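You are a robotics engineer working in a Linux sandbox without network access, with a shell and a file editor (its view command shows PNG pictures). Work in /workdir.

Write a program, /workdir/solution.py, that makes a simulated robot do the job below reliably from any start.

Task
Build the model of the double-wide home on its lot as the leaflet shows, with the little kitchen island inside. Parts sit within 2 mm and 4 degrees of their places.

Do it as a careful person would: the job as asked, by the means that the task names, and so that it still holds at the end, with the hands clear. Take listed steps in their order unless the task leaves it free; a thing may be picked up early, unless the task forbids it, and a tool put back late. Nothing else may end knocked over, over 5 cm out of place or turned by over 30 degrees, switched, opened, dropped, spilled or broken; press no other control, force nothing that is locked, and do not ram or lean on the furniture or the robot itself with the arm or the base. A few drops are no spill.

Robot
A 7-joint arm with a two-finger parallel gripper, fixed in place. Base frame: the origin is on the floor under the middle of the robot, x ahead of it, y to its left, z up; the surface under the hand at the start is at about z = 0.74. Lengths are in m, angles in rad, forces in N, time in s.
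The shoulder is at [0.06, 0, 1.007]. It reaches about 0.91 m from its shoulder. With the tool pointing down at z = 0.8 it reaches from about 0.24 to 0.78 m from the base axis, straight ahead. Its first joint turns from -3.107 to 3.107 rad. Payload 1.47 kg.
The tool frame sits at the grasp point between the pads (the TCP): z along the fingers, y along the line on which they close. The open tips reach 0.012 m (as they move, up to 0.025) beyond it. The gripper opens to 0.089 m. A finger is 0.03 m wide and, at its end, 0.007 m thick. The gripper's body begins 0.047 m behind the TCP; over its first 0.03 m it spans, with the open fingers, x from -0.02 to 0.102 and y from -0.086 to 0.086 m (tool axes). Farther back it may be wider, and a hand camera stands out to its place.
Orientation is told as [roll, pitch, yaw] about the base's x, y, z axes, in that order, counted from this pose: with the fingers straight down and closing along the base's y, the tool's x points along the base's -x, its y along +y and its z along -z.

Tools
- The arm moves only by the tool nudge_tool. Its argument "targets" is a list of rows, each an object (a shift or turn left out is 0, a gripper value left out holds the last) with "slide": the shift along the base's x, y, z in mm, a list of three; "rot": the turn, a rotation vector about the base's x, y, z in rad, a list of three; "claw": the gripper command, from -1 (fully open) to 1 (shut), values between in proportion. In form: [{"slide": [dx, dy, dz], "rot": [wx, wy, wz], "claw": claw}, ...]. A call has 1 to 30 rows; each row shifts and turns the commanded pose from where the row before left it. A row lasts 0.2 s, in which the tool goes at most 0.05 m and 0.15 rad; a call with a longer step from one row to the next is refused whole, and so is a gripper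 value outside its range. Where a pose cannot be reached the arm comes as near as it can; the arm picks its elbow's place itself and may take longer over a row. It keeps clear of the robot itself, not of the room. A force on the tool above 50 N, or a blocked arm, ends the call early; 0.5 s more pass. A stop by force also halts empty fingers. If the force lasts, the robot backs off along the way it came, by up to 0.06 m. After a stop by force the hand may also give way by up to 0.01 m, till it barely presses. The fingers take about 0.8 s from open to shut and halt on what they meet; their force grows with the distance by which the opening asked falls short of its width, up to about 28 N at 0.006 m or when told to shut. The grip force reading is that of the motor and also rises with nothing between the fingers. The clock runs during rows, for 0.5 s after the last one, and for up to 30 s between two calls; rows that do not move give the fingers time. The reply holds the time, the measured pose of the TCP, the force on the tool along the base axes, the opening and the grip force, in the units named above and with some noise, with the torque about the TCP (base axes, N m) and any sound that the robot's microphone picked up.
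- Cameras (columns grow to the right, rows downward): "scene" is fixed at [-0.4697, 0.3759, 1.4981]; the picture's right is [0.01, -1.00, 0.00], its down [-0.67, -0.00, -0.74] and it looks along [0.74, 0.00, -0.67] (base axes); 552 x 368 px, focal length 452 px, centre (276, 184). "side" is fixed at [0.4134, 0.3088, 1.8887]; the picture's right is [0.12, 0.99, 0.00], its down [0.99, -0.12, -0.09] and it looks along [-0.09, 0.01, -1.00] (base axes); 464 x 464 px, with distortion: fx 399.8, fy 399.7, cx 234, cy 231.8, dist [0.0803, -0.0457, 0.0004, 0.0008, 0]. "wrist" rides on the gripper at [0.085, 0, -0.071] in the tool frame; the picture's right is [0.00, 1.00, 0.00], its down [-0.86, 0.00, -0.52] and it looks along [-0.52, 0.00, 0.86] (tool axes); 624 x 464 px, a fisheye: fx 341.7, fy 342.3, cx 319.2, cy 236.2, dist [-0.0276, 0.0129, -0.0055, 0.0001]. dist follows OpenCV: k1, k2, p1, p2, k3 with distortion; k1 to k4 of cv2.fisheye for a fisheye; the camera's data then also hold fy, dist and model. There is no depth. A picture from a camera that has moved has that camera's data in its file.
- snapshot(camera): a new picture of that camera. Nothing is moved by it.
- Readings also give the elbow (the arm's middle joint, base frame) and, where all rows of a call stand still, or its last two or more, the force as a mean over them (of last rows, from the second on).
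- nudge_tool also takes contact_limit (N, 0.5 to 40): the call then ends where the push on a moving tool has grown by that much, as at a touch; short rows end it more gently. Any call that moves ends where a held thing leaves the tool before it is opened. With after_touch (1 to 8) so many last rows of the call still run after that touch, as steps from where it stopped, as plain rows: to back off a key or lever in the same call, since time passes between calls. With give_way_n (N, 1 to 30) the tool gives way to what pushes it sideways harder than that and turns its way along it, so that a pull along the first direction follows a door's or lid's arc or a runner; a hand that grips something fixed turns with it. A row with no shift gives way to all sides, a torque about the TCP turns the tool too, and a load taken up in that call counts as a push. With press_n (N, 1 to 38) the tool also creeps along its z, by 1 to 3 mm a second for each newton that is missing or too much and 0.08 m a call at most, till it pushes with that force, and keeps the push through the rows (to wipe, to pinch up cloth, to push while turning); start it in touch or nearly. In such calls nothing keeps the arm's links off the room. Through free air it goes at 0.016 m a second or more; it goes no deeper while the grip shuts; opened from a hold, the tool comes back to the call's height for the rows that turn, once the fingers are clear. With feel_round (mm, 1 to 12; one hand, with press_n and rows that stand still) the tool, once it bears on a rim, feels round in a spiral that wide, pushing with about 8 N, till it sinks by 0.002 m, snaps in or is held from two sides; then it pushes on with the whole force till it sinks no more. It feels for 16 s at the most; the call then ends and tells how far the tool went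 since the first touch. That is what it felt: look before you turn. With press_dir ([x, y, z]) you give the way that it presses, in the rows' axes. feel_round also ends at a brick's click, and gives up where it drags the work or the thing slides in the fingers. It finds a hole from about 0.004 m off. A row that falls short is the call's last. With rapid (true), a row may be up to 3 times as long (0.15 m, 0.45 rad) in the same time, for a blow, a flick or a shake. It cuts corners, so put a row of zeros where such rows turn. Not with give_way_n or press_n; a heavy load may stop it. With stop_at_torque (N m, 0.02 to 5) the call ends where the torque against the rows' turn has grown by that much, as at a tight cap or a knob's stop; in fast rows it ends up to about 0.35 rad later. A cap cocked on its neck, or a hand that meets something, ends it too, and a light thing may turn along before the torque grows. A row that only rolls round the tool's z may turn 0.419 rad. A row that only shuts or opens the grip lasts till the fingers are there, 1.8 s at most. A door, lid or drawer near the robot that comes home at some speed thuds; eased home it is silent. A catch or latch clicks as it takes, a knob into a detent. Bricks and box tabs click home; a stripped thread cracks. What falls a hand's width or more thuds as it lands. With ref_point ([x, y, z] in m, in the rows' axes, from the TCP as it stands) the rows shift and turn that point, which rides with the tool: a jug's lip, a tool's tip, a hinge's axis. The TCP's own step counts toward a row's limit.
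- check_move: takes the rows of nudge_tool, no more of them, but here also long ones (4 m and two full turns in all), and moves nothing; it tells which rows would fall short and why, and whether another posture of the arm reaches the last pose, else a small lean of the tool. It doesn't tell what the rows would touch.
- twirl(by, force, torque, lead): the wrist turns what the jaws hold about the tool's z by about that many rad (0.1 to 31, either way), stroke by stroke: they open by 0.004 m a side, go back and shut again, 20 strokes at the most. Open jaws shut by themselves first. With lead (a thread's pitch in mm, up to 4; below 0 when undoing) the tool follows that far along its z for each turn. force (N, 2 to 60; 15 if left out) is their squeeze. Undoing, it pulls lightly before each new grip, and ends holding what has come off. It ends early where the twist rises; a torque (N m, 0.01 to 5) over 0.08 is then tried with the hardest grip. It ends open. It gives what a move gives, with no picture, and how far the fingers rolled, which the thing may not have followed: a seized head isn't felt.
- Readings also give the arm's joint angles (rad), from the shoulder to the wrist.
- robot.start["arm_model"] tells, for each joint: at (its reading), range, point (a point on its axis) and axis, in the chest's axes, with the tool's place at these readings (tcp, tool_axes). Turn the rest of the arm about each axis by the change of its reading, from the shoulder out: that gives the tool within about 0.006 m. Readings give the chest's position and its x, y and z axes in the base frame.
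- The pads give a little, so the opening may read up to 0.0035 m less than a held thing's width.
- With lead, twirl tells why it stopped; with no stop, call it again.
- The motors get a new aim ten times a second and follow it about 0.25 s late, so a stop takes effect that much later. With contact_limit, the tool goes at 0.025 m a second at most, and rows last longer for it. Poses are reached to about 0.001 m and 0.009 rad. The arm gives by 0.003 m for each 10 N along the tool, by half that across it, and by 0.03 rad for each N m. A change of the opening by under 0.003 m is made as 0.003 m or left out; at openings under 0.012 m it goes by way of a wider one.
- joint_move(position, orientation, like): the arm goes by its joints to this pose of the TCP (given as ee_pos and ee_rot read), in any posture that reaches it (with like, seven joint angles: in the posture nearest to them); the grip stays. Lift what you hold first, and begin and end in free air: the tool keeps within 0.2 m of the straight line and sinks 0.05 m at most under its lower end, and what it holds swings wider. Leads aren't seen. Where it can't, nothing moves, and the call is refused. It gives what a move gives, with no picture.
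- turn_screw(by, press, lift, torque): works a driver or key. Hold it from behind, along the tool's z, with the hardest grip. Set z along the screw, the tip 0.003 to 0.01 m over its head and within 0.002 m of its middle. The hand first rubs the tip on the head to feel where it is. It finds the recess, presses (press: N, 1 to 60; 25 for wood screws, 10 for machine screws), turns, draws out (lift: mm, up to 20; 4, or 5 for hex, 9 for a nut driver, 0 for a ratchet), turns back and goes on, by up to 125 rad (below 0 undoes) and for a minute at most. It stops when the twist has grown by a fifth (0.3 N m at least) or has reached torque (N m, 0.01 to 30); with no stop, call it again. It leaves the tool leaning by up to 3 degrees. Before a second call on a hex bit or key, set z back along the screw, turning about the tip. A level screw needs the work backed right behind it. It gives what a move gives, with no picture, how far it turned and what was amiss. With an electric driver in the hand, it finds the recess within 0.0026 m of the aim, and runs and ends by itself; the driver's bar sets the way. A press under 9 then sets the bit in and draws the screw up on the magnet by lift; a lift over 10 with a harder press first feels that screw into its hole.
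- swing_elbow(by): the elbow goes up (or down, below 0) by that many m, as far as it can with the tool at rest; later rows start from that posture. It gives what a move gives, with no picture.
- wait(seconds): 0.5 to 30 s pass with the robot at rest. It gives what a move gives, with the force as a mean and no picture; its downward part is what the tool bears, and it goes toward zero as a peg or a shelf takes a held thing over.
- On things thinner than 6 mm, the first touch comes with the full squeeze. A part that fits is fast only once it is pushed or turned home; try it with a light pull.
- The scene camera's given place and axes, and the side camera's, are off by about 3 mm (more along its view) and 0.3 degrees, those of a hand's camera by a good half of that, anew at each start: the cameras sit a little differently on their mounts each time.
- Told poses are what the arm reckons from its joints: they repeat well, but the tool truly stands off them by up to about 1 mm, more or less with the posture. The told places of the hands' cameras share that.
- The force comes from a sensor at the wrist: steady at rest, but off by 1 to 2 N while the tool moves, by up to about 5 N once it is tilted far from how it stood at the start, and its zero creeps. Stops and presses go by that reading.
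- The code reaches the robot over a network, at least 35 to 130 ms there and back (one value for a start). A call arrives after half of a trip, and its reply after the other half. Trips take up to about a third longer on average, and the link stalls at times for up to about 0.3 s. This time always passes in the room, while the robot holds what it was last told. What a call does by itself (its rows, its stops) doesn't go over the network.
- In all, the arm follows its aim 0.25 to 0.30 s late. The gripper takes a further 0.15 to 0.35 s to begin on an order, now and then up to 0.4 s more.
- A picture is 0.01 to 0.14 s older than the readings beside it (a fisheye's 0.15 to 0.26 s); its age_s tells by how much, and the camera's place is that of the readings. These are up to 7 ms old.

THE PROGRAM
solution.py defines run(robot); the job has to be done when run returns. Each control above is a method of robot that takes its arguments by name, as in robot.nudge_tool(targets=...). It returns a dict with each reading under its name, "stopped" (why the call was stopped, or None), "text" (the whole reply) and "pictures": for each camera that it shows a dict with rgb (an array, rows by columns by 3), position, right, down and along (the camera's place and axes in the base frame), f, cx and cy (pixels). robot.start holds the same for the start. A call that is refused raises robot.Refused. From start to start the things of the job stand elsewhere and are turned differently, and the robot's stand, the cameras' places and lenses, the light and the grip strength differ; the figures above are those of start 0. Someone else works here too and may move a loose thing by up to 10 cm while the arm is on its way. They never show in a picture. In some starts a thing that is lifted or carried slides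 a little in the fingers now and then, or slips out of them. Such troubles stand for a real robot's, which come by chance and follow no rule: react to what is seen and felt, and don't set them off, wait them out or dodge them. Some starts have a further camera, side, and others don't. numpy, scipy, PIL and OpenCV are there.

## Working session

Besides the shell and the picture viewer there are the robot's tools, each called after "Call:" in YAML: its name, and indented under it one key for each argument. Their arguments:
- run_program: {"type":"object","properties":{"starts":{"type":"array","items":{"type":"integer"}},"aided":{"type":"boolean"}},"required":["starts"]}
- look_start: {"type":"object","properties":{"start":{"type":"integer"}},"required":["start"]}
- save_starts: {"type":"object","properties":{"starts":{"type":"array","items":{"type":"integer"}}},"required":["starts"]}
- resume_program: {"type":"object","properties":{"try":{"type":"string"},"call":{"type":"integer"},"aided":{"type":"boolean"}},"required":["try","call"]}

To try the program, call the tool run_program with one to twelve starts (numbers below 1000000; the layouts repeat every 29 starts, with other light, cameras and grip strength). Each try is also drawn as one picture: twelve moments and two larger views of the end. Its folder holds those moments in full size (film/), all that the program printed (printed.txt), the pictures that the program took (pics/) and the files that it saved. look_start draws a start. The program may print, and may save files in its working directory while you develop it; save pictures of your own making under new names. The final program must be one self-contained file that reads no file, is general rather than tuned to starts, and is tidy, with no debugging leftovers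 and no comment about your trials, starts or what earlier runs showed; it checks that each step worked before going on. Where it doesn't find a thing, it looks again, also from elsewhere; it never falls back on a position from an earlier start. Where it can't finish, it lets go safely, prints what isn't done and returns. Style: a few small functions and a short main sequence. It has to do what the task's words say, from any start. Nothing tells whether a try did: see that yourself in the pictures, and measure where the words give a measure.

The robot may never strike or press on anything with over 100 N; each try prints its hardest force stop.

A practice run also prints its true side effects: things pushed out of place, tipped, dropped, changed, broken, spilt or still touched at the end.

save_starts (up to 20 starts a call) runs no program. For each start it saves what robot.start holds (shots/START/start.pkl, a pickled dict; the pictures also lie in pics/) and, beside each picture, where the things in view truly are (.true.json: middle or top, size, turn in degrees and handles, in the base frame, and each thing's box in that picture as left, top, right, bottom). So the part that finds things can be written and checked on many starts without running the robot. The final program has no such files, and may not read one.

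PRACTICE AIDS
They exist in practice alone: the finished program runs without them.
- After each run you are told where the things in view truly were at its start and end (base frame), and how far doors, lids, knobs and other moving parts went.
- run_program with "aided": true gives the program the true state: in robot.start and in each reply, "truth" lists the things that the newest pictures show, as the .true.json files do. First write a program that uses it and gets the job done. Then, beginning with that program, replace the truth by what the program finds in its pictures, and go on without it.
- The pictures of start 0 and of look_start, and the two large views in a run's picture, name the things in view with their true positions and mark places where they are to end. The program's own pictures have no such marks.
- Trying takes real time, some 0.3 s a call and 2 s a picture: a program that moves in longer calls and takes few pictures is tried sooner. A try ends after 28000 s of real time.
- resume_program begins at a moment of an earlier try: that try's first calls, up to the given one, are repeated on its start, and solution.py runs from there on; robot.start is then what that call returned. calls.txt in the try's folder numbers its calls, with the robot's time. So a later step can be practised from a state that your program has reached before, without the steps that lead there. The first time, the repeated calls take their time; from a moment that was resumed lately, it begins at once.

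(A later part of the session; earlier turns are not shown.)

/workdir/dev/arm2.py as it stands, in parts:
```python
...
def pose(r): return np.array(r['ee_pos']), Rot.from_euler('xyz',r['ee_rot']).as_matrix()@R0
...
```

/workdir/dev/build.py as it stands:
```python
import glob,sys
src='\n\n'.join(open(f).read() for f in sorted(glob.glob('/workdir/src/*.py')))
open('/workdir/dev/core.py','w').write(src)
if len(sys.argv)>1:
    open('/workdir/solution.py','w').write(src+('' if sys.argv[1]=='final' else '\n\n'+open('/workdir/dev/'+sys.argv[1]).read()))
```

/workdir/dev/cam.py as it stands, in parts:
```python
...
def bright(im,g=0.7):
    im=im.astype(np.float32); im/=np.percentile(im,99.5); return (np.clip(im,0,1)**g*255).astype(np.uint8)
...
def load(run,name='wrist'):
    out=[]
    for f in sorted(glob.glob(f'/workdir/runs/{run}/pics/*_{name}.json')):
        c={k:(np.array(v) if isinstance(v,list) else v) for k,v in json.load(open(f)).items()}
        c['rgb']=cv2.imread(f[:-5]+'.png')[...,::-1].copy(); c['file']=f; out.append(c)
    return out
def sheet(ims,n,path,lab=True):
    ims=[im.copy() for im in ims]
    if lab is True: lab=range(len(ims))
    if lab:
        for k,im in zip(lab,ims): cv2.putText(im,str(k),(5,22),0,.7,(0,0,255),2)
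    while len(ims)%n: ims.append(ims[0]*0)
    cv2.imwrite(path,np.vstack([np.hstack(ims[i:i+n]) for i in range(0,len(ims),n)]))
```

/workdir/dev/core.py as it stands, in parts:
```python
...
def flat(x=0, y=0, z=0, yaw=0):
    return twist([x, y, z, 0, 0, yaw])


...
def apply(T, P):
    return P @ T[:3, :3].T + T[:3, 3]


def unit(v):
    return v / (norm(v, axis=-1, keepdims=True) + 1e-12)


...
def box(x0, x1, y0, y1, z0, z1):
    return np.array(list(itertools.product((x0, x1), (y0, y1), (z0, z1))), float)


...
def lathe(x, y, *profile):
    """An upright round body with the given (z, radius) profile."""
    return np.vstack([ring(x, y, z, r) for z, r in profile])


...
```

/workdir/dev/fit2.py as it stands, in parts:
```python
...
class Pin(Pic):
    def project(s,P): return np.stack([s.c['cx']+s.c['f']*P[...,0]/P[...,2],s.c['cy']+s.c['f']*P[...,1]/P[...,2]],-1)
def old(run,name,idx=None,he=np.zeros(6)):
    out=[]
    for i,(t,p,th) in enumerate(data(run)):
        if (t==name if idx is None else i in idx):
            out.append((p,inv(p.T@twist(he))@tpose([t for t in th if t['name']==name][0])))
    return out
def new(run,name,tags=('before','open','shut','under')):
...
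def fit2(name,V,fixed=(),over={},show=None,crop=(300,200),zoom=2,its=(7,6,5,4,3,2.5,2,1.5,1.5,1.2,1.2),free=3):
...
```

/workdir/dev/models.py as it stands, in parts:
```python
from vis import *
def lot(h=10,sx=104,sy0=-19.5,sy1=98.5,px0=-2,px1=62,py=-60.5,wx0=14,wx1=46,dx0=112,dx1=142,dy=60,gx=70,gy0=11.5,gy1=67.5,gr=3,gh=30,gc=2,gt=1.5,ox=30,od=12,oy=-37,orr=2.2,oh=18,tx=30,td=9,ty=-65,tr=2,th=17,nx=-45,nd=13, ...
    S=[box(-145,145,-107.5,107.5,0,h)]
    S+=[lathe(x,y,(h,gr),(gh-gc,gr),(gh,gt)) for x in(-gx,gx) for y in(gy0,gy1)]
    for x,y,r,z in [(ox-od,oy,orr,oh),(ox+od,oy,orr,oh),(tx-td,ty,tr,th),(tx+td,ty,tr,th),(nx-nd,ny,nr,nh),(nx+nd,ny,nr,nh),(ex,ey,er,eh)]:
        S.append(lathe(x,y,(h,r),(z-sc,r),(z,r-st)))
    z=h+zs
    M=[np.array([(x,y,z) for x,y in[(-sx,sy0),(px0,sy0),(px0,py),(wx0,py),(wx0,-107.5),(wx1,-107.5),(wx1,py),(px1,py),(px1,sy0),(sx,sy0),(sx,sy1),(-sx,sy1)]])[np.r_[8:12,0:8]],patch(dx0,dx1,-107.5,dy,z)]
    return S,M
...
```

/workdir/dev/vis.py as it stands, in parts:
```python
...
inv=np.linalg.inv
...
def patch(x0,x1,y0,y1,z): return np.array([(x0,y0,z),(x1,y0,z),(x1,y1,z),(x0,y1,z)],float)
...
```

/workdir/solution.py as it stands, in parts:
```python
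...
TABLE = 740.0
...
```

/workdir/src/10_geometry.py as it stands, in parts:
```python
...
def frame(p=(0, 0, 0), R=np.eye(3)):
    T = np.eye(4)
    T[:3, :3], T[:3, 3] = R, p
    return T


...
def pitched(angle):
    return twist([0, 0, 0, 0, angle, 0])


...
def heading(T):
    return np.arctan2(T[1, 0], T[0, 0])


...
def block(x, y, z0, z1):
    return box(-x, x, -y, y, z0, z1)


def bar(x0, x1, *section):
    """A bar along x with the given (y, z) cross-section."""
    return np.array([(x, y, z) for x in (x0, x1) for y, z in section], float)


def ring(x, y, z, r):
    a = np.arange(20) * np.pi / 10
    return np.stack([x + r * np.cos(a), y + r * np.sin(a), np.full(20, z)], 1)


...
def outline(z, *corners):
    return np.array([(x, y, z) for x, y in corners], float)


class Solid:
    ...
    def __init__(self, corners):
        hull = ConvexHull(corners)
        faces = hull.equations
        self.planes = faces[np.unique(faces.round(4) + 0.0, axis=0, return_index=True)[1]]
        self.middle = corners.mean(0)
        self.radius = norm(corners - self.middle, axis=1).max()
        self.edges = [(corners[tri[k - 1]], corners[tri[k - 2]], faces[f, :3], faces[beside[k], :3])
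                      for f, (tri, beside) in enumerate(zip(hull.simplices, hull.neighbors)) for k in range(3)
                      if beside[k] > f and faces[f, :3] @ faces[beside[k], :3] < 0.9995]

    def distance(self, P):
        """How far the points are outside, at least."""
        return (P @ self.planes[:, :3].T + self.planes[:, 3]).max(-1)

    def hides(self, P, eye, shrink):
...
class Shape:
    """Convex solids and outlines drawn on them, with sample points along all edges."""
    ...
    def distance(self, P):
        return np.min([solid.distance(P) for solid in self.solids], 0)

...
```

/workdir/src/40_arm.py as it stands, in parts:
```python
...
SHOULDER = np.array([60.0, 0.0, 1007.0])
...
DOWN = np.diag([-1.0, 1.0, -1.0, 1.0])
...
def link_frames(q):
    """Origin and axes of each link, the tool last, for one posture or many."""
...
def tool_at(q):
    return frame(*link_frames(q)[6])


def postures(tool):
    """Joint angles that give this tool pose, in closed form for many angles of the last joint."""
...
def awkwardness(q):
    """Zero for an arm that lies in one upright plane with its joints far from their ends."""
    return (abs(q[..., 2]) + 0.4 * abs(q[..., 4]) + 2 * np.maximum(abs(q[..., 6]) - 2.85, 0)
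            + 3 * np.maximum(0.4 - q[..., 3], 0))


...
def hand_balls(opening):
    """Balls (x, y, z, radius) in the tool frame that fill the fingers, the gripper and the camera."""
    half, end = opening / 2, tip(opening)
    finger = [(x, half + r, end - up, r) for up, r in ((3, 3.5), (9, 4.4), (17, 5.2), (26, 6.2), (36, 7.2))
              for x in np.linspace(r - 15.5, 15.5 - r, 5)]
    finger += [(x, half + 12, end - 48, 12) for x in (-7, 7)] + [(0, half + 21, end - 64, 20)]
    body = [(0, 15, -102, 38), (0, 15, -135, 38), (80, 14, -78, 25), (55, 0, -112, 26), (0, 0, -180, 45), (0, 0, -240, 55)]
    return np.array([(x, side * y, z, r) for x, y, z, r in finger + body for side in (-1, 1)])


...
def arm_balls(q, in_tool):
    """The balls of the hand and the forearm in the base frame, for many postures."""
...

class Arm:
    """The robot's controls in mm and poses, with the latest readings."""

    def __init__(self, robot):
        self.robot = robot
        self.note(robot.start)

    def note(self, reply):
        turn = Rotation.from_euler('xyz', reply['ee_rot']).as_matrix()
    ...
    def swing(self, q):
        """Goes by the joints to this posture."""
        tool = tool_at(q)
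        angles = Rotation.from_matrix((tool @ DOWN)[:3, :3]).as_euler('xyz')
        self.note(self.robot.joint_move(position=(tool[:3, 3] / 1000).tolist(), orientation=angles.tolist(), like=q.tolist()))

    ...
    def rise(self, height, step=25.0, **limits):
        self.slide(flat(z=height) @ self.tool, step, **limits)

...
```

View /workdir/view/a.png

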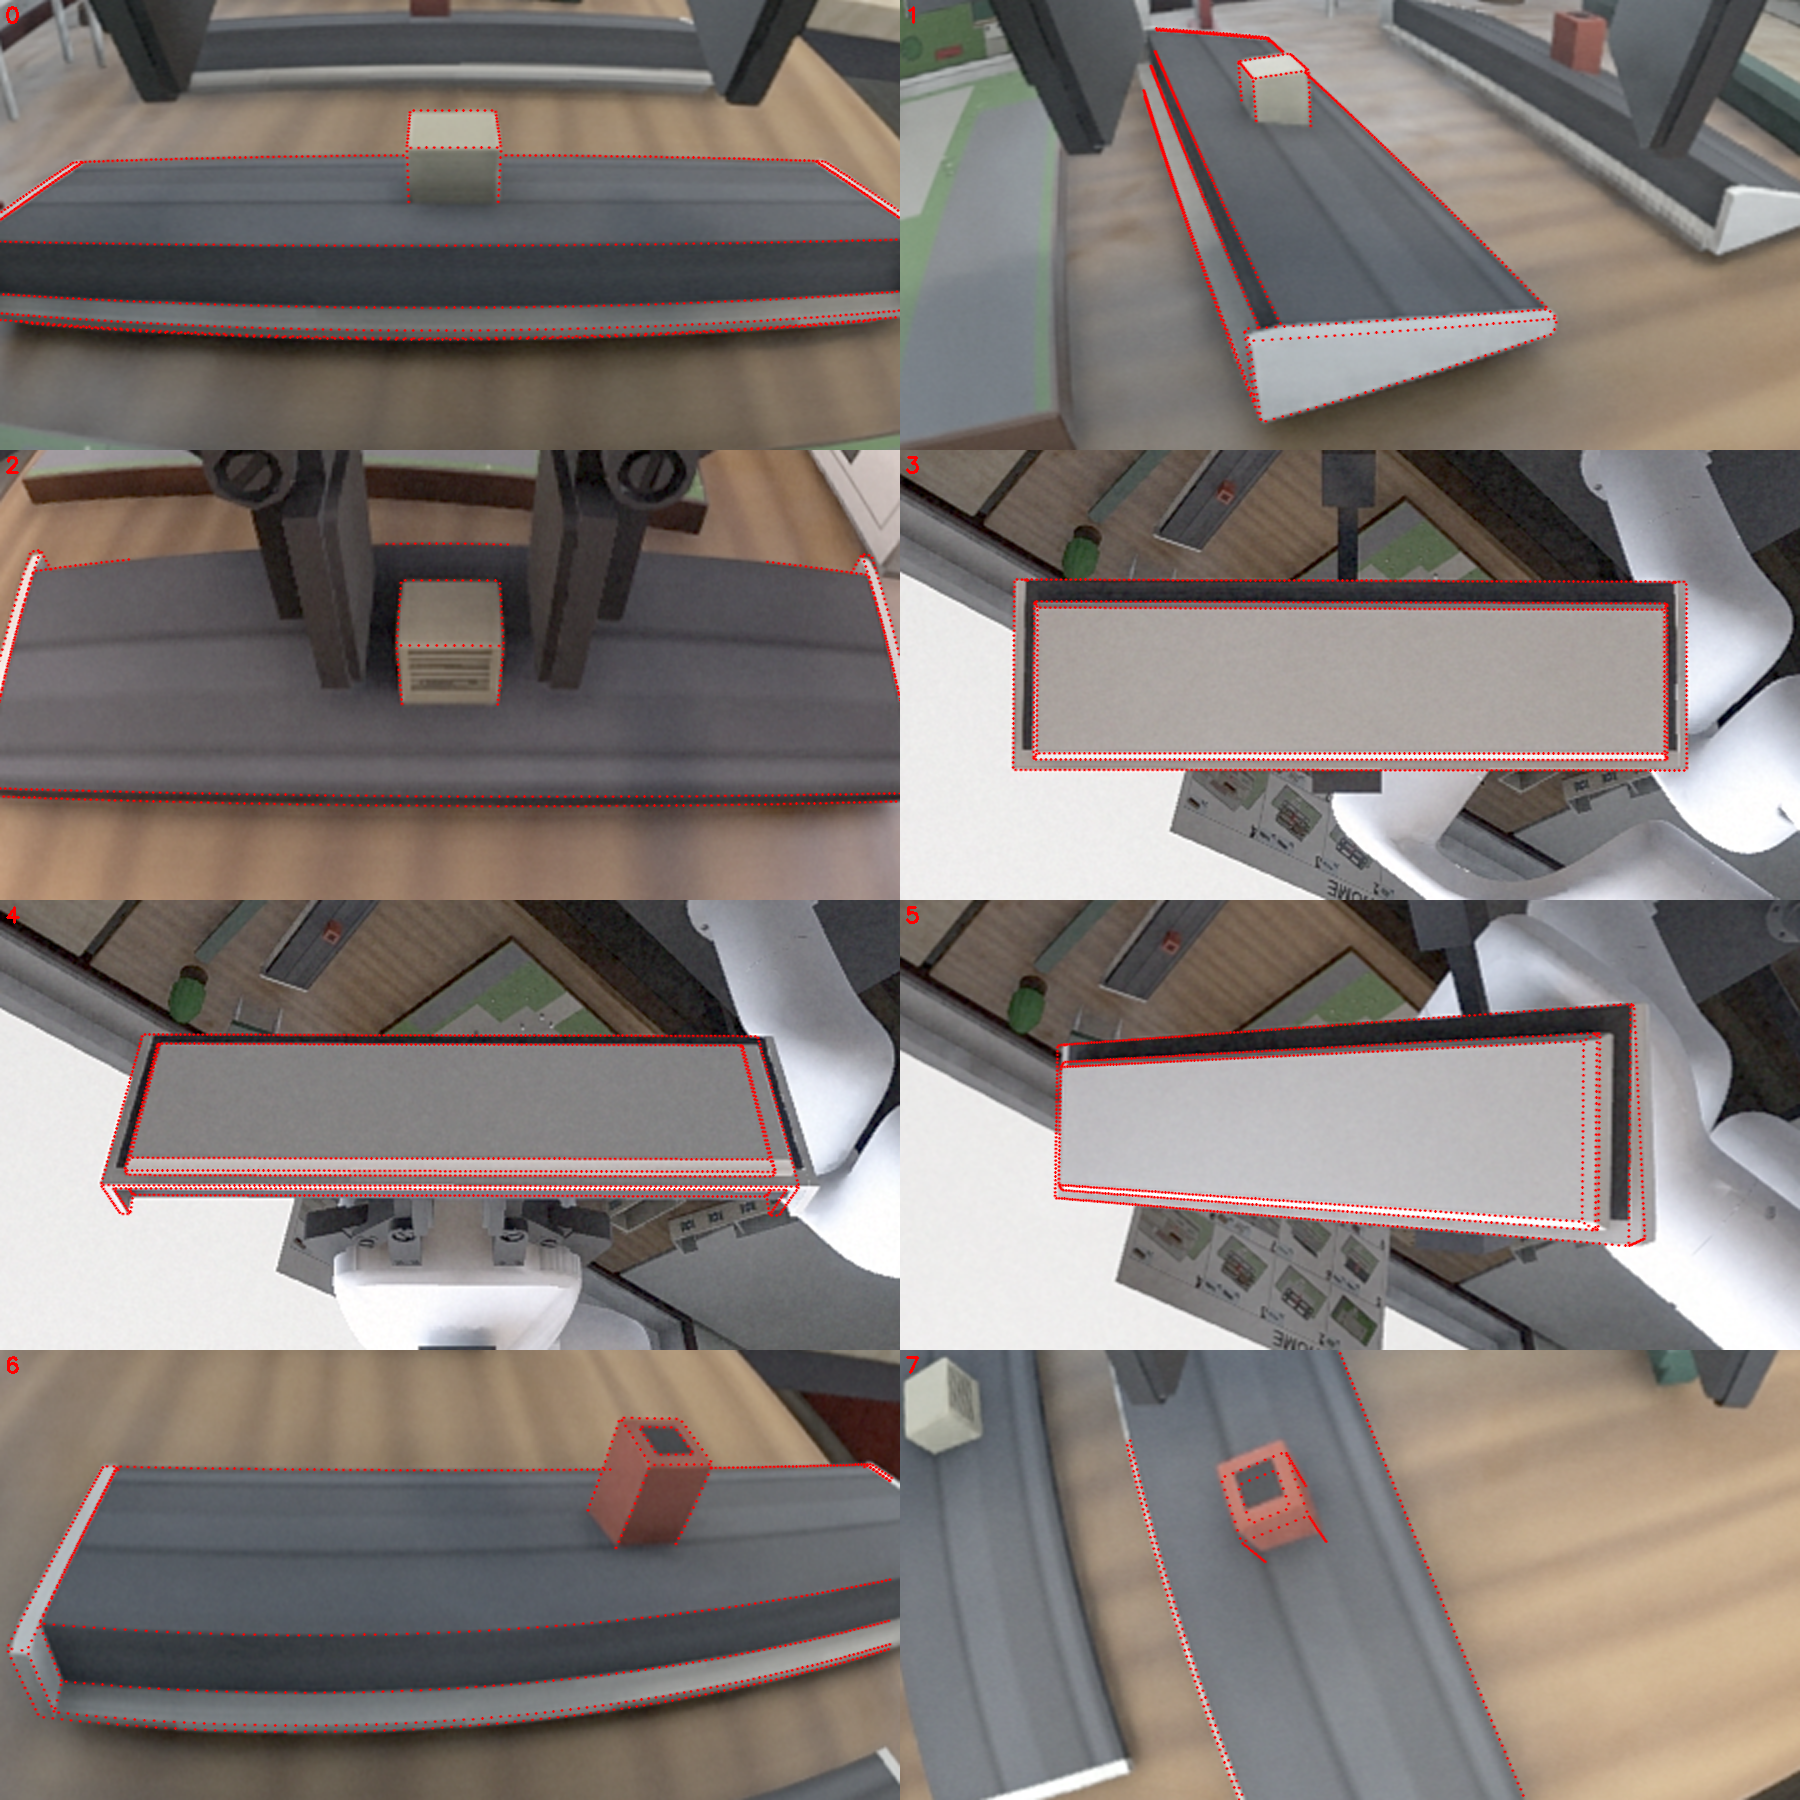

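```bash
cd /workdir/dev; cat > f3.py <<'E'
from fit2 import *
he21=np.zeros(6); kw=dict(crop=(225,150),zoom=2)
n='ridge cap'; i=fit2(n,old('007_start24',n,he=he24)+old('006_start11',n,he=he11)+new('008_start24',n)+new('009_start14',n),fixed=['z2'],show=[2,-1],**kw)
n='model island'; i+=fit2(n,old('007_start21',n)+old('006_start11',n,he=he11)+new('008_start21',n)+new('009_start14',n),fixed=['w'],show=[5,-1,-4],**kw)
n='model porch'; i+=fit2(n,old('007_start24',n,he=he24)+old('006_start11',n,he=he11)+new('008_start21',n),fixed=['W'],show=[2],**kw)
n='grey model section'; i+=fit2(n,old('007_start14',n,he=he14)+old('006_start11',n,he=he11),fixed=['L','h'],show=[2],**kw)
n='cream model section'; i+=fit2(n,old('005_start11',n,he=he11*[1,1,-.7,1,1,1])+new('008_start14',n)+new('009_start14',n),fixed=['L','h'],show=[3],**kw)
n='model chassis'; i+=fit2(n,old('005_start11',n,he=he11*[1,1,-.7,1,1,1])+new('008_start24',n),over=dict(rw=18),fixed=['L','h'],show=[],**kw)
n='porch canopy'; i+=fit2(n,old('007_start24',n,range(11),he=he24)+old('006_start11',n,he=he11)+new('008_start14',n),over=dict(ax=24,ay0=-12,ay1=12),fixed=['ax','h'],show=[-1,-2],**kw)
n='yard sign'; i+=fit2(n,old('007_start14',n,he=he14)+old('006_start11',n,he=he11)+new('008_start14',n),over=dict(b=8.7,l=21,w=2.8,z0=10.25,z1=27.4,m=20.2),fixed=['h'],show=[-2],**kw)
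n='model stairway'; i+=fit2(n,old('007_start14',n,he=he14)+old('006_start11',n,he=he11)+new('008_start14',n),over=dict(hy=5.1,hr=2.5),fixed=['L','h'],show=[-3],**kw)
n='model tree'; i+=fit2(n,old('007_start21',n)+old('006_start11',n,he=he11)+new('008_start21',n)+new('009_start14',n,['before','open','shut']),over=dict(br=15,bh=10,tr=3.5,z0=23.7,r0=15.5,z1=27.7,r1=18,z2=49.6,r2=18,z3=65.4,r3=11.8,r4=1),fixed=['z4'],show=[1,3,-1,-3],**kw)
cm.sheet(i,4,'../view/a.png')
E
python3 f3.py
```

```text
ridge cap 22 median res 0.19 mean pose [ 0.21  0.24 -0.59]
   L=99.92(±0.2), W=8.94, z0=14.48, z1=22.21, kl=99.76(±0.2), kw=5.56, kb=3.33, kz=2.93
model island 19 median res 0.20 mean pose [-0.24  0.59 -1.48]
   L=17.77, W=6.26, h=12.39, z=12.45, l=16.58, hx=9.95, hr=2.39
model porch 10 median res 0.17 mean pose [ 0.24  1.06 -1.25]
   L=28.83, h=15.66, ax=23.90, ay0=-11.96, ay1=11.96, ar=2.39, bx=11.94, by=0.02, br=2.39
grey model section 14 median res 0.20 mean pose [-1.15  0.37 -1.07]
   W=27.29, f=5.10, t=3.00, p=2.05, g0=11.91, g1=75.11, hx=69.93, hr=3.37, hy=0.07, ph=32.94, c0=4.06, c1=59.91, cy=-15.33, ch=17.23
cream model section 20 median res 0.20 mean pose [-0.15  0.83 -0.29]
   W=27.26, f=5.07, t=2.99, p=2.14, g0=-75.13, g1=-11.99, hx=69.85, hr=3.30, hy=-0.00, ph=32.81, ix=-39.88, idx=9.92, iy=0.20, ir=1.60, ih=9.20, ic=0.12, it=1.64
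model chassis 14 median res 0.21 mean pose [0.54 0.16 0.52]
   W=22.90, rw=18.08, e=94.22, m=6.04, a=62.19, b=78.04, hx=70.11, hr=3.36
porch canopy 19 median res 0.23 mean pose [ 0.24  0.3  -0.02]
   L=27.51, W=15.15, z=47.23, ay0=-12.02, ay1=12.04, r=2.15, c=1.08, rt=1.23
yard sign 19 median res 0.22 mean pose [ 0.55  0.18 -0.15]
   L=21.12, W=6.94, b=8.44, l=21.04, w=2.82, z0=10.31, z1=27.48, m=20.26
model stairway 15 median res 0.19 mean pose [ 0.65  0.09 -0.66]
   W=11.84, y1=0.16, y2=-5.92, h1=7.94, h2=3.89, hx=9.02, hy=5.13, hr=2.50
model tree 18 median res 0.39 mean pose [ 0.14 -1.14  0.21]
   br=15.97, bh=9.66, tr=4.67(±0.2), z0=23.23(±0.4), r0=16.19(±0.4), z1=25.60, r1=18.47, z2=48.76(±0.2), r2=18.25, z3=64.92(±0.2), r3=11.92, r4=0.71
```

View /workdir/view/a.png

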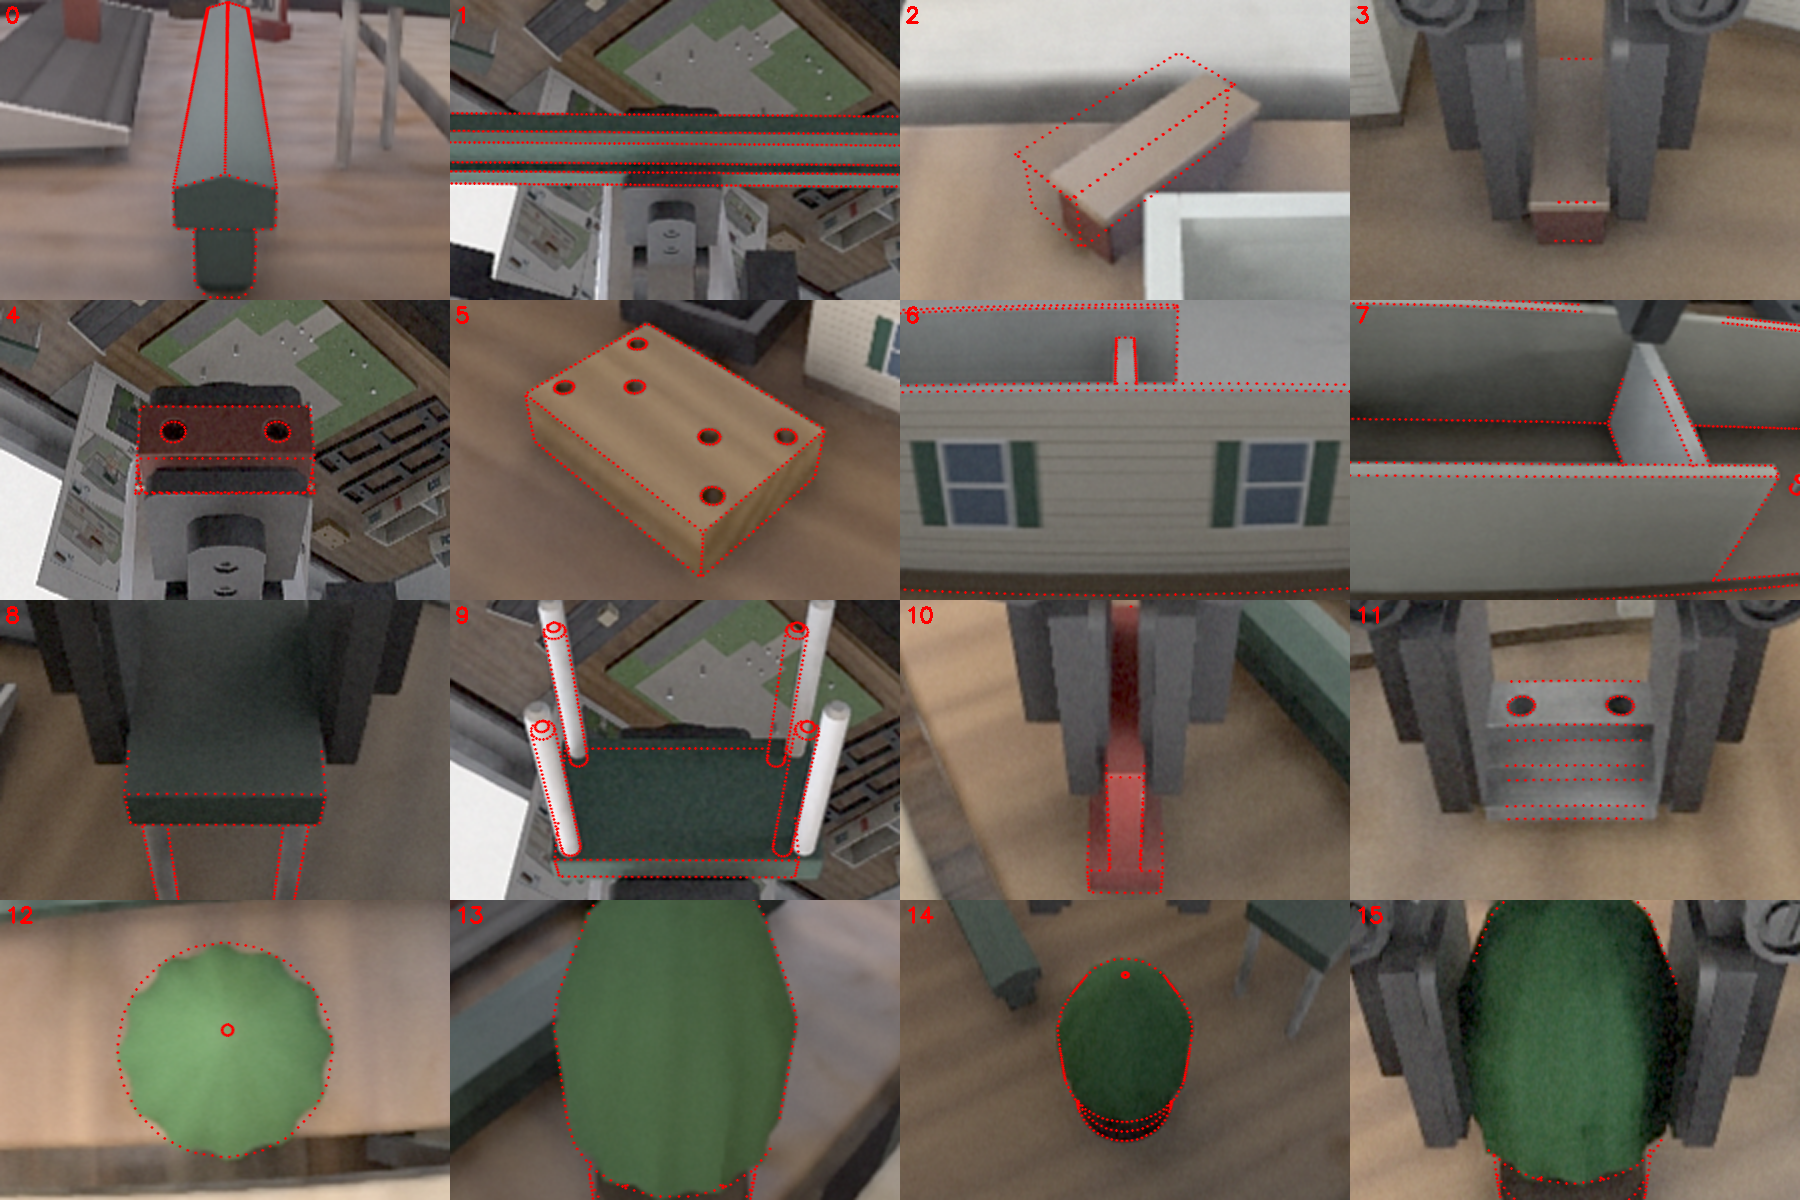

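```bash
cd /workdir/dev; python3 - <<'E'
s=open('models.py').read()
s=s.replace("sc=1.5,st=1,zs=0.):","sc=1.5,st=1,zs=0.,X=145,Y0=-107.5,Y1=107.5,dy0=-107.5,ec=1.5,et=1.5):").replace("S=[box(-145,145,-107.5,107.5,0,h)]","S=[box(-X,X,Y0,Y1,0,h)]")
s=s.replace(",(nx+nd,ny,nr,nh),(ex,ey,er,eh)]:",",(nx+nd,ny,nr,nh)]:").replace("    z=h+zs\n","    z=h+zs; S.append(lathe(ex,ey,(h,er),(eh-ec,er),(eh,et)))\n").replace("patch(dx0,dx1,-107.5,dy,z)","patch(dx0,dx1,dy0,dy,z)")
open('models.py','w').write(s)
E
cat > f3.py <<'E'
from fit2 import *
n='model lot'
V=old('005_start11',n,he=np.r_[1.4,-.25,-1.3,.001,.001,-.0035])
V=[(p,C@flat(-1.2,0,0)) for p,C in V]
i=fit2(n,V,over=dict(h=12,gy0=12.25,gy1=67.75,gr=2.9,oh=19,th=19,nh=19,eh=21,ex=-106,oy=-36.75,ty=-64.5,sy0=-19.25,sy1=98.75,orr=2,nx=-45.5,dy=59.5),fixed=['gx','h','gy0'],crop=(624,464),zoom=1.5,show=[0,3,8,12])
cm.sheet(i,2,'../view/a.png')
ims=[]
for P in([70,12.25,25],[18,-36.75,16],[-106,-66,16],[-32.5,-86,16]):
    best=sorted(V,key=lambda v:np.linalg.norm(apply(v[1],np.array(P)))*(1+2*abs(unit(inv(v[1])[:3,3]-P)[2]))+1e3*(np.abs(v[0].project(apply(v[1],np.array(P)))-[319,210])>[290,170]).any())[:2]
    for p,C in best:
        u=p.project(apply(C,np.array(P))); ims.append(cv2.rotate(cv2.resize(cv2.getRectSubPix(cm.bright(p.c['rgb'][...,::-1],.8),(40,60),tuple(map(float,u))),None,fx=5.5,fy=5.5,interpolation=cv2.INTER_CUBIC),cv2.ROTATE_180))
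cm.sheet(ims,8,'../view/b.png')
E
python3 f3.py
```

```text
model lot 17 median res 0.22 mean pose [1.4  1.44 0.83]
   sx=103.28, sy0=-18.97, sy1=97.82, px0=-2.02, px1=61.66, py=-59.71, wx0=13.84, wx1=45.78, dx0=110.92, dx1=140.71, dy=59.02, gy1=67.36, gr=2.84, gh=30.53, gc=1.51, gt=1.75, ox=29.89, od=12.03, oy=-36.36, orr=2.06, oh=19.12, tx=29.95, td=9.04, ty=-63.90, tr=2.04, th=19.11, nx=-45.17, nd=13.01, ny=-85.45, nr=2.07, nh=19.10, ex=-105.41, ey=-65.44, er=2.94, eh=20.23, sc=0.10, st=-0.05, zs=0.37, X=144.33, Y0=-106.58, Y1=106.37, dy0=-106.41, ec=1.48, et=1.71
```

View /workdir/view/a.png

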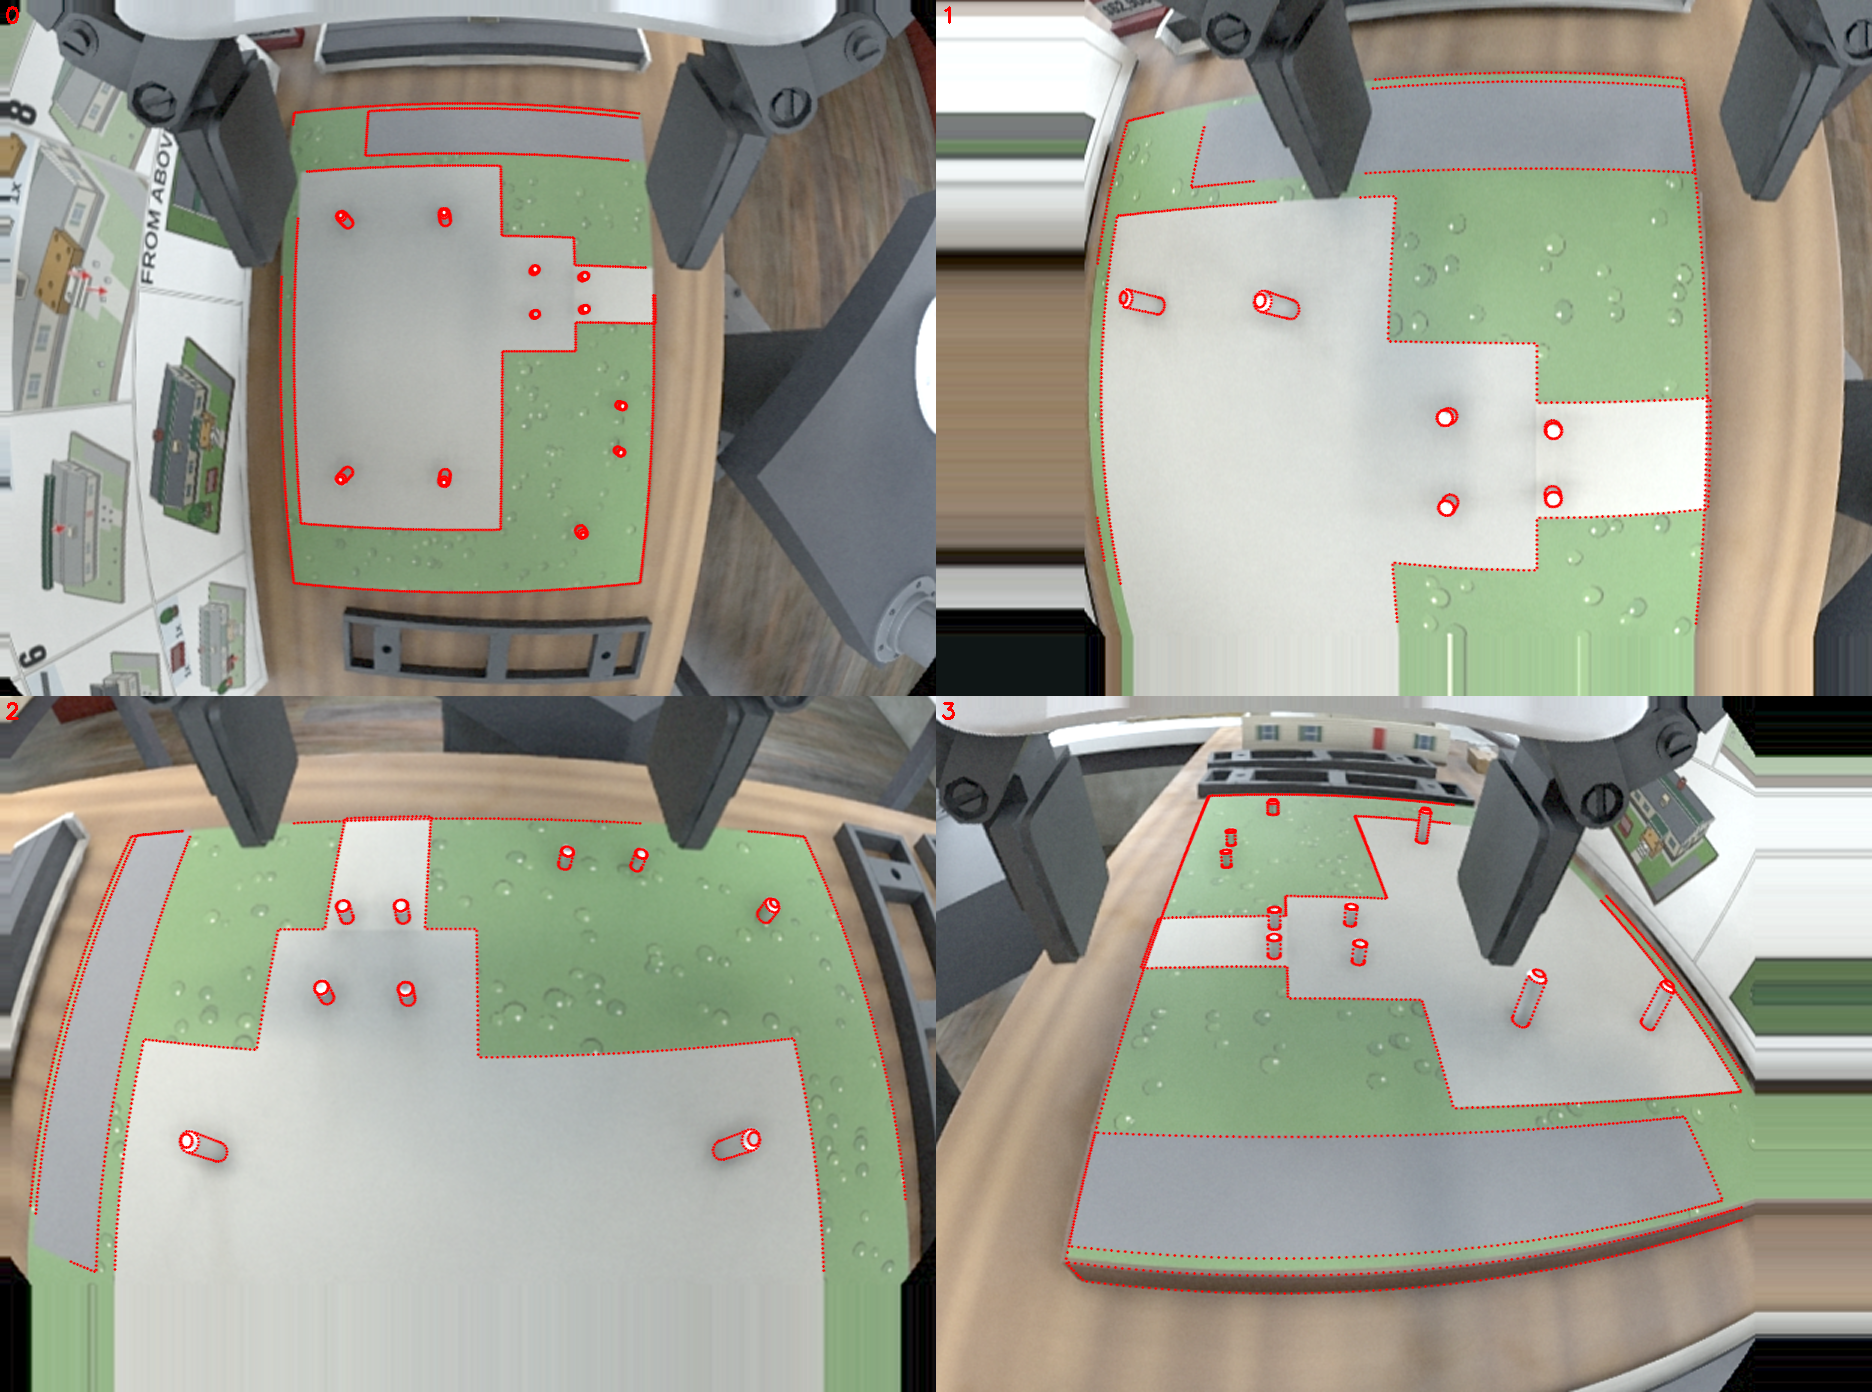

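View /workdir/view/b.png

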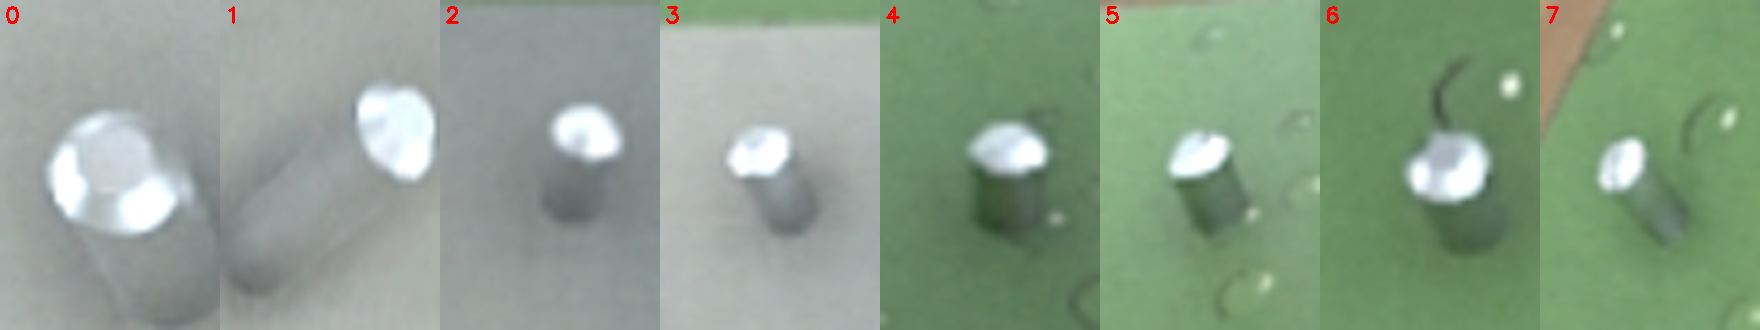

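```bash
cd /workdir/src
python3 - <<'E'
s=open('10_geometry.py').read()
s=s.replace("""        self.middle = corners.mean(0)
""","""        self.low, self.high, self.middle = corners.min(0), corners.max(0), corners.mean(0)
""")
s=s.replace("""        return (P @ self.planes[:, :3].T + self.planes[:, 3]).max(-1)
""","""        by_planes = (P @ self.planes[:, :3].T + self.planes[:, 3]).max(-1)
        by_box = norm(P - P.clip(self.low, self.high), axis=-1)
        return np.where(by_box > 0, np.maximum(by_planes, by_box), by_planes)
""")
open('10_geometry.py','w').write(s)
s=open('40_arm.py').read()
s=s.replace("""[(0, half + 21, end - 64, 20)]
    body = [(0, 15, -102, 38), (0, 15, -135, 38), (80, 14, -78, 25), (55, 0, -112, 26), (0, 0, -180, 45), (0, 0, -240, 55)]
    return np.array([(x, side * y, z, r) for x, y, z, r in finger + body for side in (-1, 1)])""",
"""[(0, half + 17, end - 66, 19), (0, half + 37, end - 66, 14)]
    pairs = [(x, side * y, z, r) for x, y, z, r in finger + [(0, 24, -102, 34), (0, 12, -135, 40)] for side in (-1, 1)]
    middle = [(88, 0, -76, 20), (55, 0, -92, 16), (-44, 0, -108, 28), (0, 0, -180, 45), (0, 0, -240, 55)]
    return np.array(pairs + middle)""")
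s=s.replace("""class Arm:""",'''def room(q, in_tool, obstacles):
    """How far the arm, with these balls at its tool, keeps from the obstacles in each posture."""
    centres, radii = arm_balls(np.atleast_2d(q), in_tool)
    radii = np.broadcast_to(radii, centres.shape[:2])
    gap = np.full(radii.shape, 30.0)
    for thing in obstacles:
        P = apply(inv(thing.pose), centres)
        near = np.maximum(thing.shape.low - P, P - thing.shape.high).max(-1) < radii + 30
        if near.any():
            gap[near] = np.minimum(gap[near], thing.shape.distance(P[near]) - radii[near])
    return gap.min(1)


def posture(tool, like=None):
    """The handiest posture for a tool pose, or the one nearest to like; None if there is none."""
    q = postures(tool)
    cost = awkwardness(q) if like is None else awkwardness(q) + 2 * np.maximum(abs(q - like).max(1, initial=0) - 0.7, 0)
    return q[cost.argmin()] if len(q) and cost.min() < 1.3 else None


def between(a, b, step):
    """Postures from a to b such that no part of the arm goes much more than step from one to the next."""
    n = int(abs(b - a) @ [600, 600, 400, 400, 250, 250, 130] / step) + 2
    return a + (b - a) * np.linspace(0, 1, n)[:, None]


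def route(start, goal, in_tool, obstacles):
    """The lowest chain of postures from start to goal whose straight links keep clear, or None."""
    stops = [start, goal]
    for q in (start, goal):
        tool = tool_at(q)
        inward = unit(np.r_[SHOULDER[:2] - tool[:2, 3], 0])
        for up, back in itertools.product((0, 30, 70, 140, 260), (0, 70, 150, 250)):
            stops.append(posture(frame(inward * back + [0, 0, up]) @ tool, q) if up or back else None)
    stops = np.array([q for q in stops if q is not None])
    places, gaps = link_frames(stops)[6][0], room(stops, in_tool, obstacles)
    margin = min(12, *(gaps[:2] - 1))
    queue, done = [(0.0, 0.0, [0])], set()
    while queue:
        _, cost, path = heapq.heappop(queue)
        here = path[-1]
        if here in done or len(path) > 1 and room(between(*stops[path[-2:]], 12), in_tool, obstacles).min() < margin:
            continue
        if here == 1:
            return stops[path]
        done.add(here)
        for k in np.flatnonzero(gaps > margin):
            more = cost + 40 + norm(places[k] - places[here]) + 2 * abs(places[k, 2] - places[here, 2])
            heapq.heappush(queue, (more + norm(places[k] - places[1]), more, path + [k]))
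    return None


class Arm:''')
open('40_arm.py','w').write(s)
E
cat > 20_kit.py <<'E'
# ---------------------------------------------------------------- the kit
# A part's frame has its origin in the middle of its underside and x along its length.

LAWN = 12.0


def peg(x, y, z0, z1, r):
    return lathe(x, y, (z0, r), (z1 - 0.45 * r, r), (z1, 0.55 * r))


def lot_shape():
    pegs = [peg(x, y, LAWN, 30, 2.9) for x in (-70, 70) for y in (12.25, 67.75)] + [peg(-106, -66, LAWN, 20, 2.9)]
    pegs += [peg(x + side * apart, y, LAWN, 19.7, 2.0) for side in (-1, 1)
             for x, apart, y in ((30, 12, -36.75), (30, 9, -64.5), (-45.5, 13, -86))]
    concrete = outline(LAWN + 0.2, (104, 98.75), (-104, 98.75), (-104, -19.25), (-2, -19.25), (-2, -60.3), (14, -60.3),
                       (14, -107.5), (46, -107.5), (46, -60.3), (62, -60.3), (62, -19.25), (104, -19.25))
    driveway = outline(LAWN + 0.2, (111.8, -107.5), (141.8, -107.5), (141.8, 59.5), (111.8, 59.5))
    return Shape([block(145, 107.5, 0, LAWN)] + pegs, [concrete, driveway], step=3)


def leaflet_shape():
    board = bar(-210, 210, (-47, 0), (-44, 0), (47, 299), (44, 300))
    return Shape([board], step=8)


def chassis_shape():
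    rails = [box(-98, 98, 18 * side, 23 * side, 0, 12) for side in (-1, 1)]
    bars = [box(x0, x1, -18, 18, 0, 12) for x0, x1 in ((-98, -94), (-78, -62), (-6, 6), (62, 78), (94, 98))]
    return Shape(rails + bars, [ring(x, 0, 12, 3.35) for x in (-70, 70)])


def section_shape(doorway, fittings):
    """The doorway, from one x to another, is in the marriage wall at +y."""
    walls = [box(-100, 100, -27.4, -24.4, 5, 40), box(-100, doorway[0], 24.4, 27.4, 5, 40),
             box(doorway[1], 100, 24.4, 27.4, 5, 40)]
    walls += [box(x0, x1, -24.4, 24.4, 5, top) for x0, x1, top in ((-100, -97, 40), (-2, 2, 33), (97, 100, 40))]
    return Shape([block(100, 27.4, 0, 5)] + walls + fittings, [ring(x, 0, 5, 3.35) for x in (-70, 70)])


def roof_shape(x, y, top, outlines=()):
    """The high edge is at +y, and the cooler or chimney measures 2x by 2y."""
    plug = np.vstack([block(96.5, 24, 3.3, 6), block(94.3, 21.8, 0, 0)])
    slope = bar(-101, 101, (-31, 6), (-31, 9.8), (21.5, 22.8), (21.5, 6))
    gables = [bar(101 * side, 104 * side, (-31, 6), (-31, 9.8), (27.5, 24.2), (27.5, 6)) for side in (-1, 1)]
    return Shape([plug, slope, box(-101, 101, 21.5, 27.5, 6, 8), box(-x, x, -6 - y, y - 6, 12, top)] + gables, outlines)


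def ridge_shape():
    keel = bar(-100.3, 100.3, (-5.6, 14.3), (5.6, 14.3), (-5.6, 3), (5.6, 3), (-3.4, 0), (3.4, 0))
    return Shape([keel, bar(-100.3, 100.3, (-9, 14.3), (9, 14.3), (-9, 22), (9, 22), (0, 25))])


def island_shape():
    return Shape([block(16.9, 5.9, 0, 12), block(17.9, 6.3, 12, 12.8)], step=1)


def stairway_shape():
    steps = [box(-15, 15, y0, y1, 0, top) for y0, y1, top in ((0.1, 11.9, 12), (-5.9, 0.1, 8), (-11.9, -5.9, 4))]
    return Shape(steps, [ring(x, 5.1, 12, 2.5) for x in (-9, 9)], step=1.5)


def porch_shape():
    holes = [(x, y) for x in (-24, 24) for y in (-12, 12)] + [(-12, 0), (12, 0)]
    return Shape([block(28.9, 19.95, 0, 16)], [ring(x, y, 16, 2.4) for x, y in holes], step=1.5)


def canopy_shape():
    posts = [lathe(x, y, (0, 1.25), (1, 2.1), (47.5, 2.1)) for x in (-24, 24) for y in (-12, 12)]
    return Shape([block(27.7, 15.25, 47.5, 56)] + posts, step=1.5)


def sign_shape():
    label = np.array([(-20.2, -2.8, 10.3), (20.2, -2.8, 10.3), (20.2, -2.8, 27.4), (-20.2, -2.8, 27.4)])
    return Shape([block(21, 7, 0, 8.5), block(21, 2.8, 8.5, 36)], [label, label * [-1, -1, 1]], step=1.5)


def tree_shape():
    crown = lathe(0, 0, (23.3, 15.8), (26, 18), (49, 18), (65, 11.8), (76, 0.8))
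    return Shape([lathe(0, 0, (0, 16), (10, 16)), lathe(0, 0, (10, 4.5), (23.3, 4.5)), crown])


class Thing:
    """Something with a shape and, once it is found, a pose."""

    def __init__(self, name, shape, pose=None):
        self.name, self.shape, self.pose = name, shape, pose


SHAPES = {'model lot': lot_shape(), 'model leaflet': leaflet_shape(), 'model chassis': chassis_shape(),
          'grey model section': section_shape((12, 75), [box(4, 60, -24.4, -15.4, 5, 17.1)]),
          'cream model section': section_shape((-75, -12), [peg(x, 0, 5, 10, 1.8) for x in (-50, -30)]),
          'cooler roof': roof_shape(9, 8, 31), 'chimney roof': roof_shape(7, 7, 36, [outline(36, (-4, -10), (4, -10), (4, -2), (-4, -2))]),
          'ridge cap': ridge_shape(), 'model island': island_shape(), 'model stairway': stairway_shape(), 'model porch': porch_shape(),
          'porch canopy': canopy_shape(), 'yard sign': sign_shape(), 'model tree': tree_shape()}
E
cat > ../dev/s_survey.py <<'E'
import pickle,time
CAMERA=frame([85,0,-70.3],Rotation.from_matrix(np.array([[0,1,0],[-.8557,0,-.5175],[-.5175,0,.8557]]).T).as_matrix())
def view(target,distance,yaw,lean=0.):
    return flat(*target,yaw)@pitched(-lean)@flat(z=distance)@DOWN@flat(yaw=np.pi/2)@inv(CAMERA)
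def run(robot):
    a=Arm(robot); log=[]; T={}
    def snap(tag):
        r=robot.snapshot(camera='wrist'); log.append(dict(tag=tag,cam=r['pictures']['wrist'],tool=a.tool,opening=a.opening,q=a.q,truth=r.get('truth'))); pickle.dump(log,open('log.pkl','wb'))
        for t in r['truth']: T[t['name']]=t
    def tp(t): return flat(t['centre'][0]*1000,t['centre'][1]*1000,TABLE,np.radians(t['yaw']))
    def go(tool,obs):
        q=posture(tool)
        if q is None: print('no q'); return False
        if room(q,hand_balls(a.opening),obs)[0]<10: print('blocked'); return False
        r=route(a.q,q,hand_balls(a.opening),obs)
        if r is None: print('no route'); return False
        for u,v in zip(r,r[1:]):
            n=int(abs(v-u).max()/2)+1
            for k in range(n): a.swing(u+(v-u)*(k+1)/n)
        if a.stopped: print(a.stopped)
        return True
    for t in robot.start['truth']: T[t['name']]=t
    unknown=[Thing('',Shape([block(2000,2000,0,310)],step=1000),flat(z=TABLE))]
    if a.tool[2,3]<1100: a.rise(1100-a.tool[2,3])
    az=.4; go(view([60+330*np.cos(az),330*np.sin(az),TABLE],470,az+np.pi),unknown); snap('high')
    lot=tp(T['model lot']); W=lot if lot[:2,1]@lot[:2,3]>0 else lot@flat(yaw=np.pi); h=heading(W)
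    obs=[Thing('',Shape([block(2000,2000,0,100)],step=1000),flat(z=TABLE)),Thing('',Shape([block(215,50,0,305),box(-2000,2000,110,500,0,1000)],step=1000),tp(T['model leaflet']))]
    for yaw,lean in((-1.57,.5),(0.,.3),(3.14,.3),(-1.57,0)):
        if go(view(apply(W,np.array([0,0,0.])),270,h+yaw+np.pi*(1 if abs(lean-.5)<.01 else 0),lean),obs): snap('calib')
    for x,y in((-250,40),(-440,60),(250,40),(410,60)):
        p=apply(W,np.array([x,y,0.]))
        if go(view(p,290,h-np.pi/2),obs): snap('survey')
E
cd /workdir; python3 dev/build.py s_survey.py; python3 - <<'E'
import sys,time; sys.path.insert(0,'.')
t=time.time()
from solution import *
print(time.time()-t)
np.set_printoptions(suppress=True,precision=2,linewidth=150)
for lean in(0,.5):
    T=view([400,0,740],300,np.pi,lean); print(T[:3], (T@CAMERA)[:3],posture(T))
import pickle
P=np.array([np.r_[d['ee_pos'],d['ee_rot'],d['joint angles']] for d in (pickle.load(open(f'shots/{s}/start.pkl','rb')) for s in range(40))]); print(P.min(0),P.max(0),sep='\n')
E
```

```text
0.7759490013122559
[[  0.86   0.     0.52 363.65]
 [  0.    -1.     0.    -0.  ]
 [  0.52   0.    -0.86 935.86]] [[   0.   -1.    0.  400.]
 [  -1.   -0.   -0.    0.]
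 [   0.   -0.   -1. 1040.]] [-0.11 -1.06  0.17  3.1   0.27  0.56 -0.17]
[[  1.     0.     0.04 462.  ]
 [  0.    -1.     0.    -0.  ]
 [  0.04  -0.    -1.   929.31]] [[   0.     -0.88   -0.48  543.83]
 [  -1.     -0.      0.     -0.  ]
 [  -0.      0.48   -0.88 1003.27]] [-0.05 -0.21  0.05  2.39  0.01  0.92 -0.01]
[ 0.08 -0.3   0.98 -0.01 -0.   -0.   -1.76 -0.96 -2.06  1.65 -0.73  1.16 -2.65]
[0.48 0.48 1.09 0.   0.   0.01 1.69 1.07 1.07 2.42 0.9  1.72 2.48]
```

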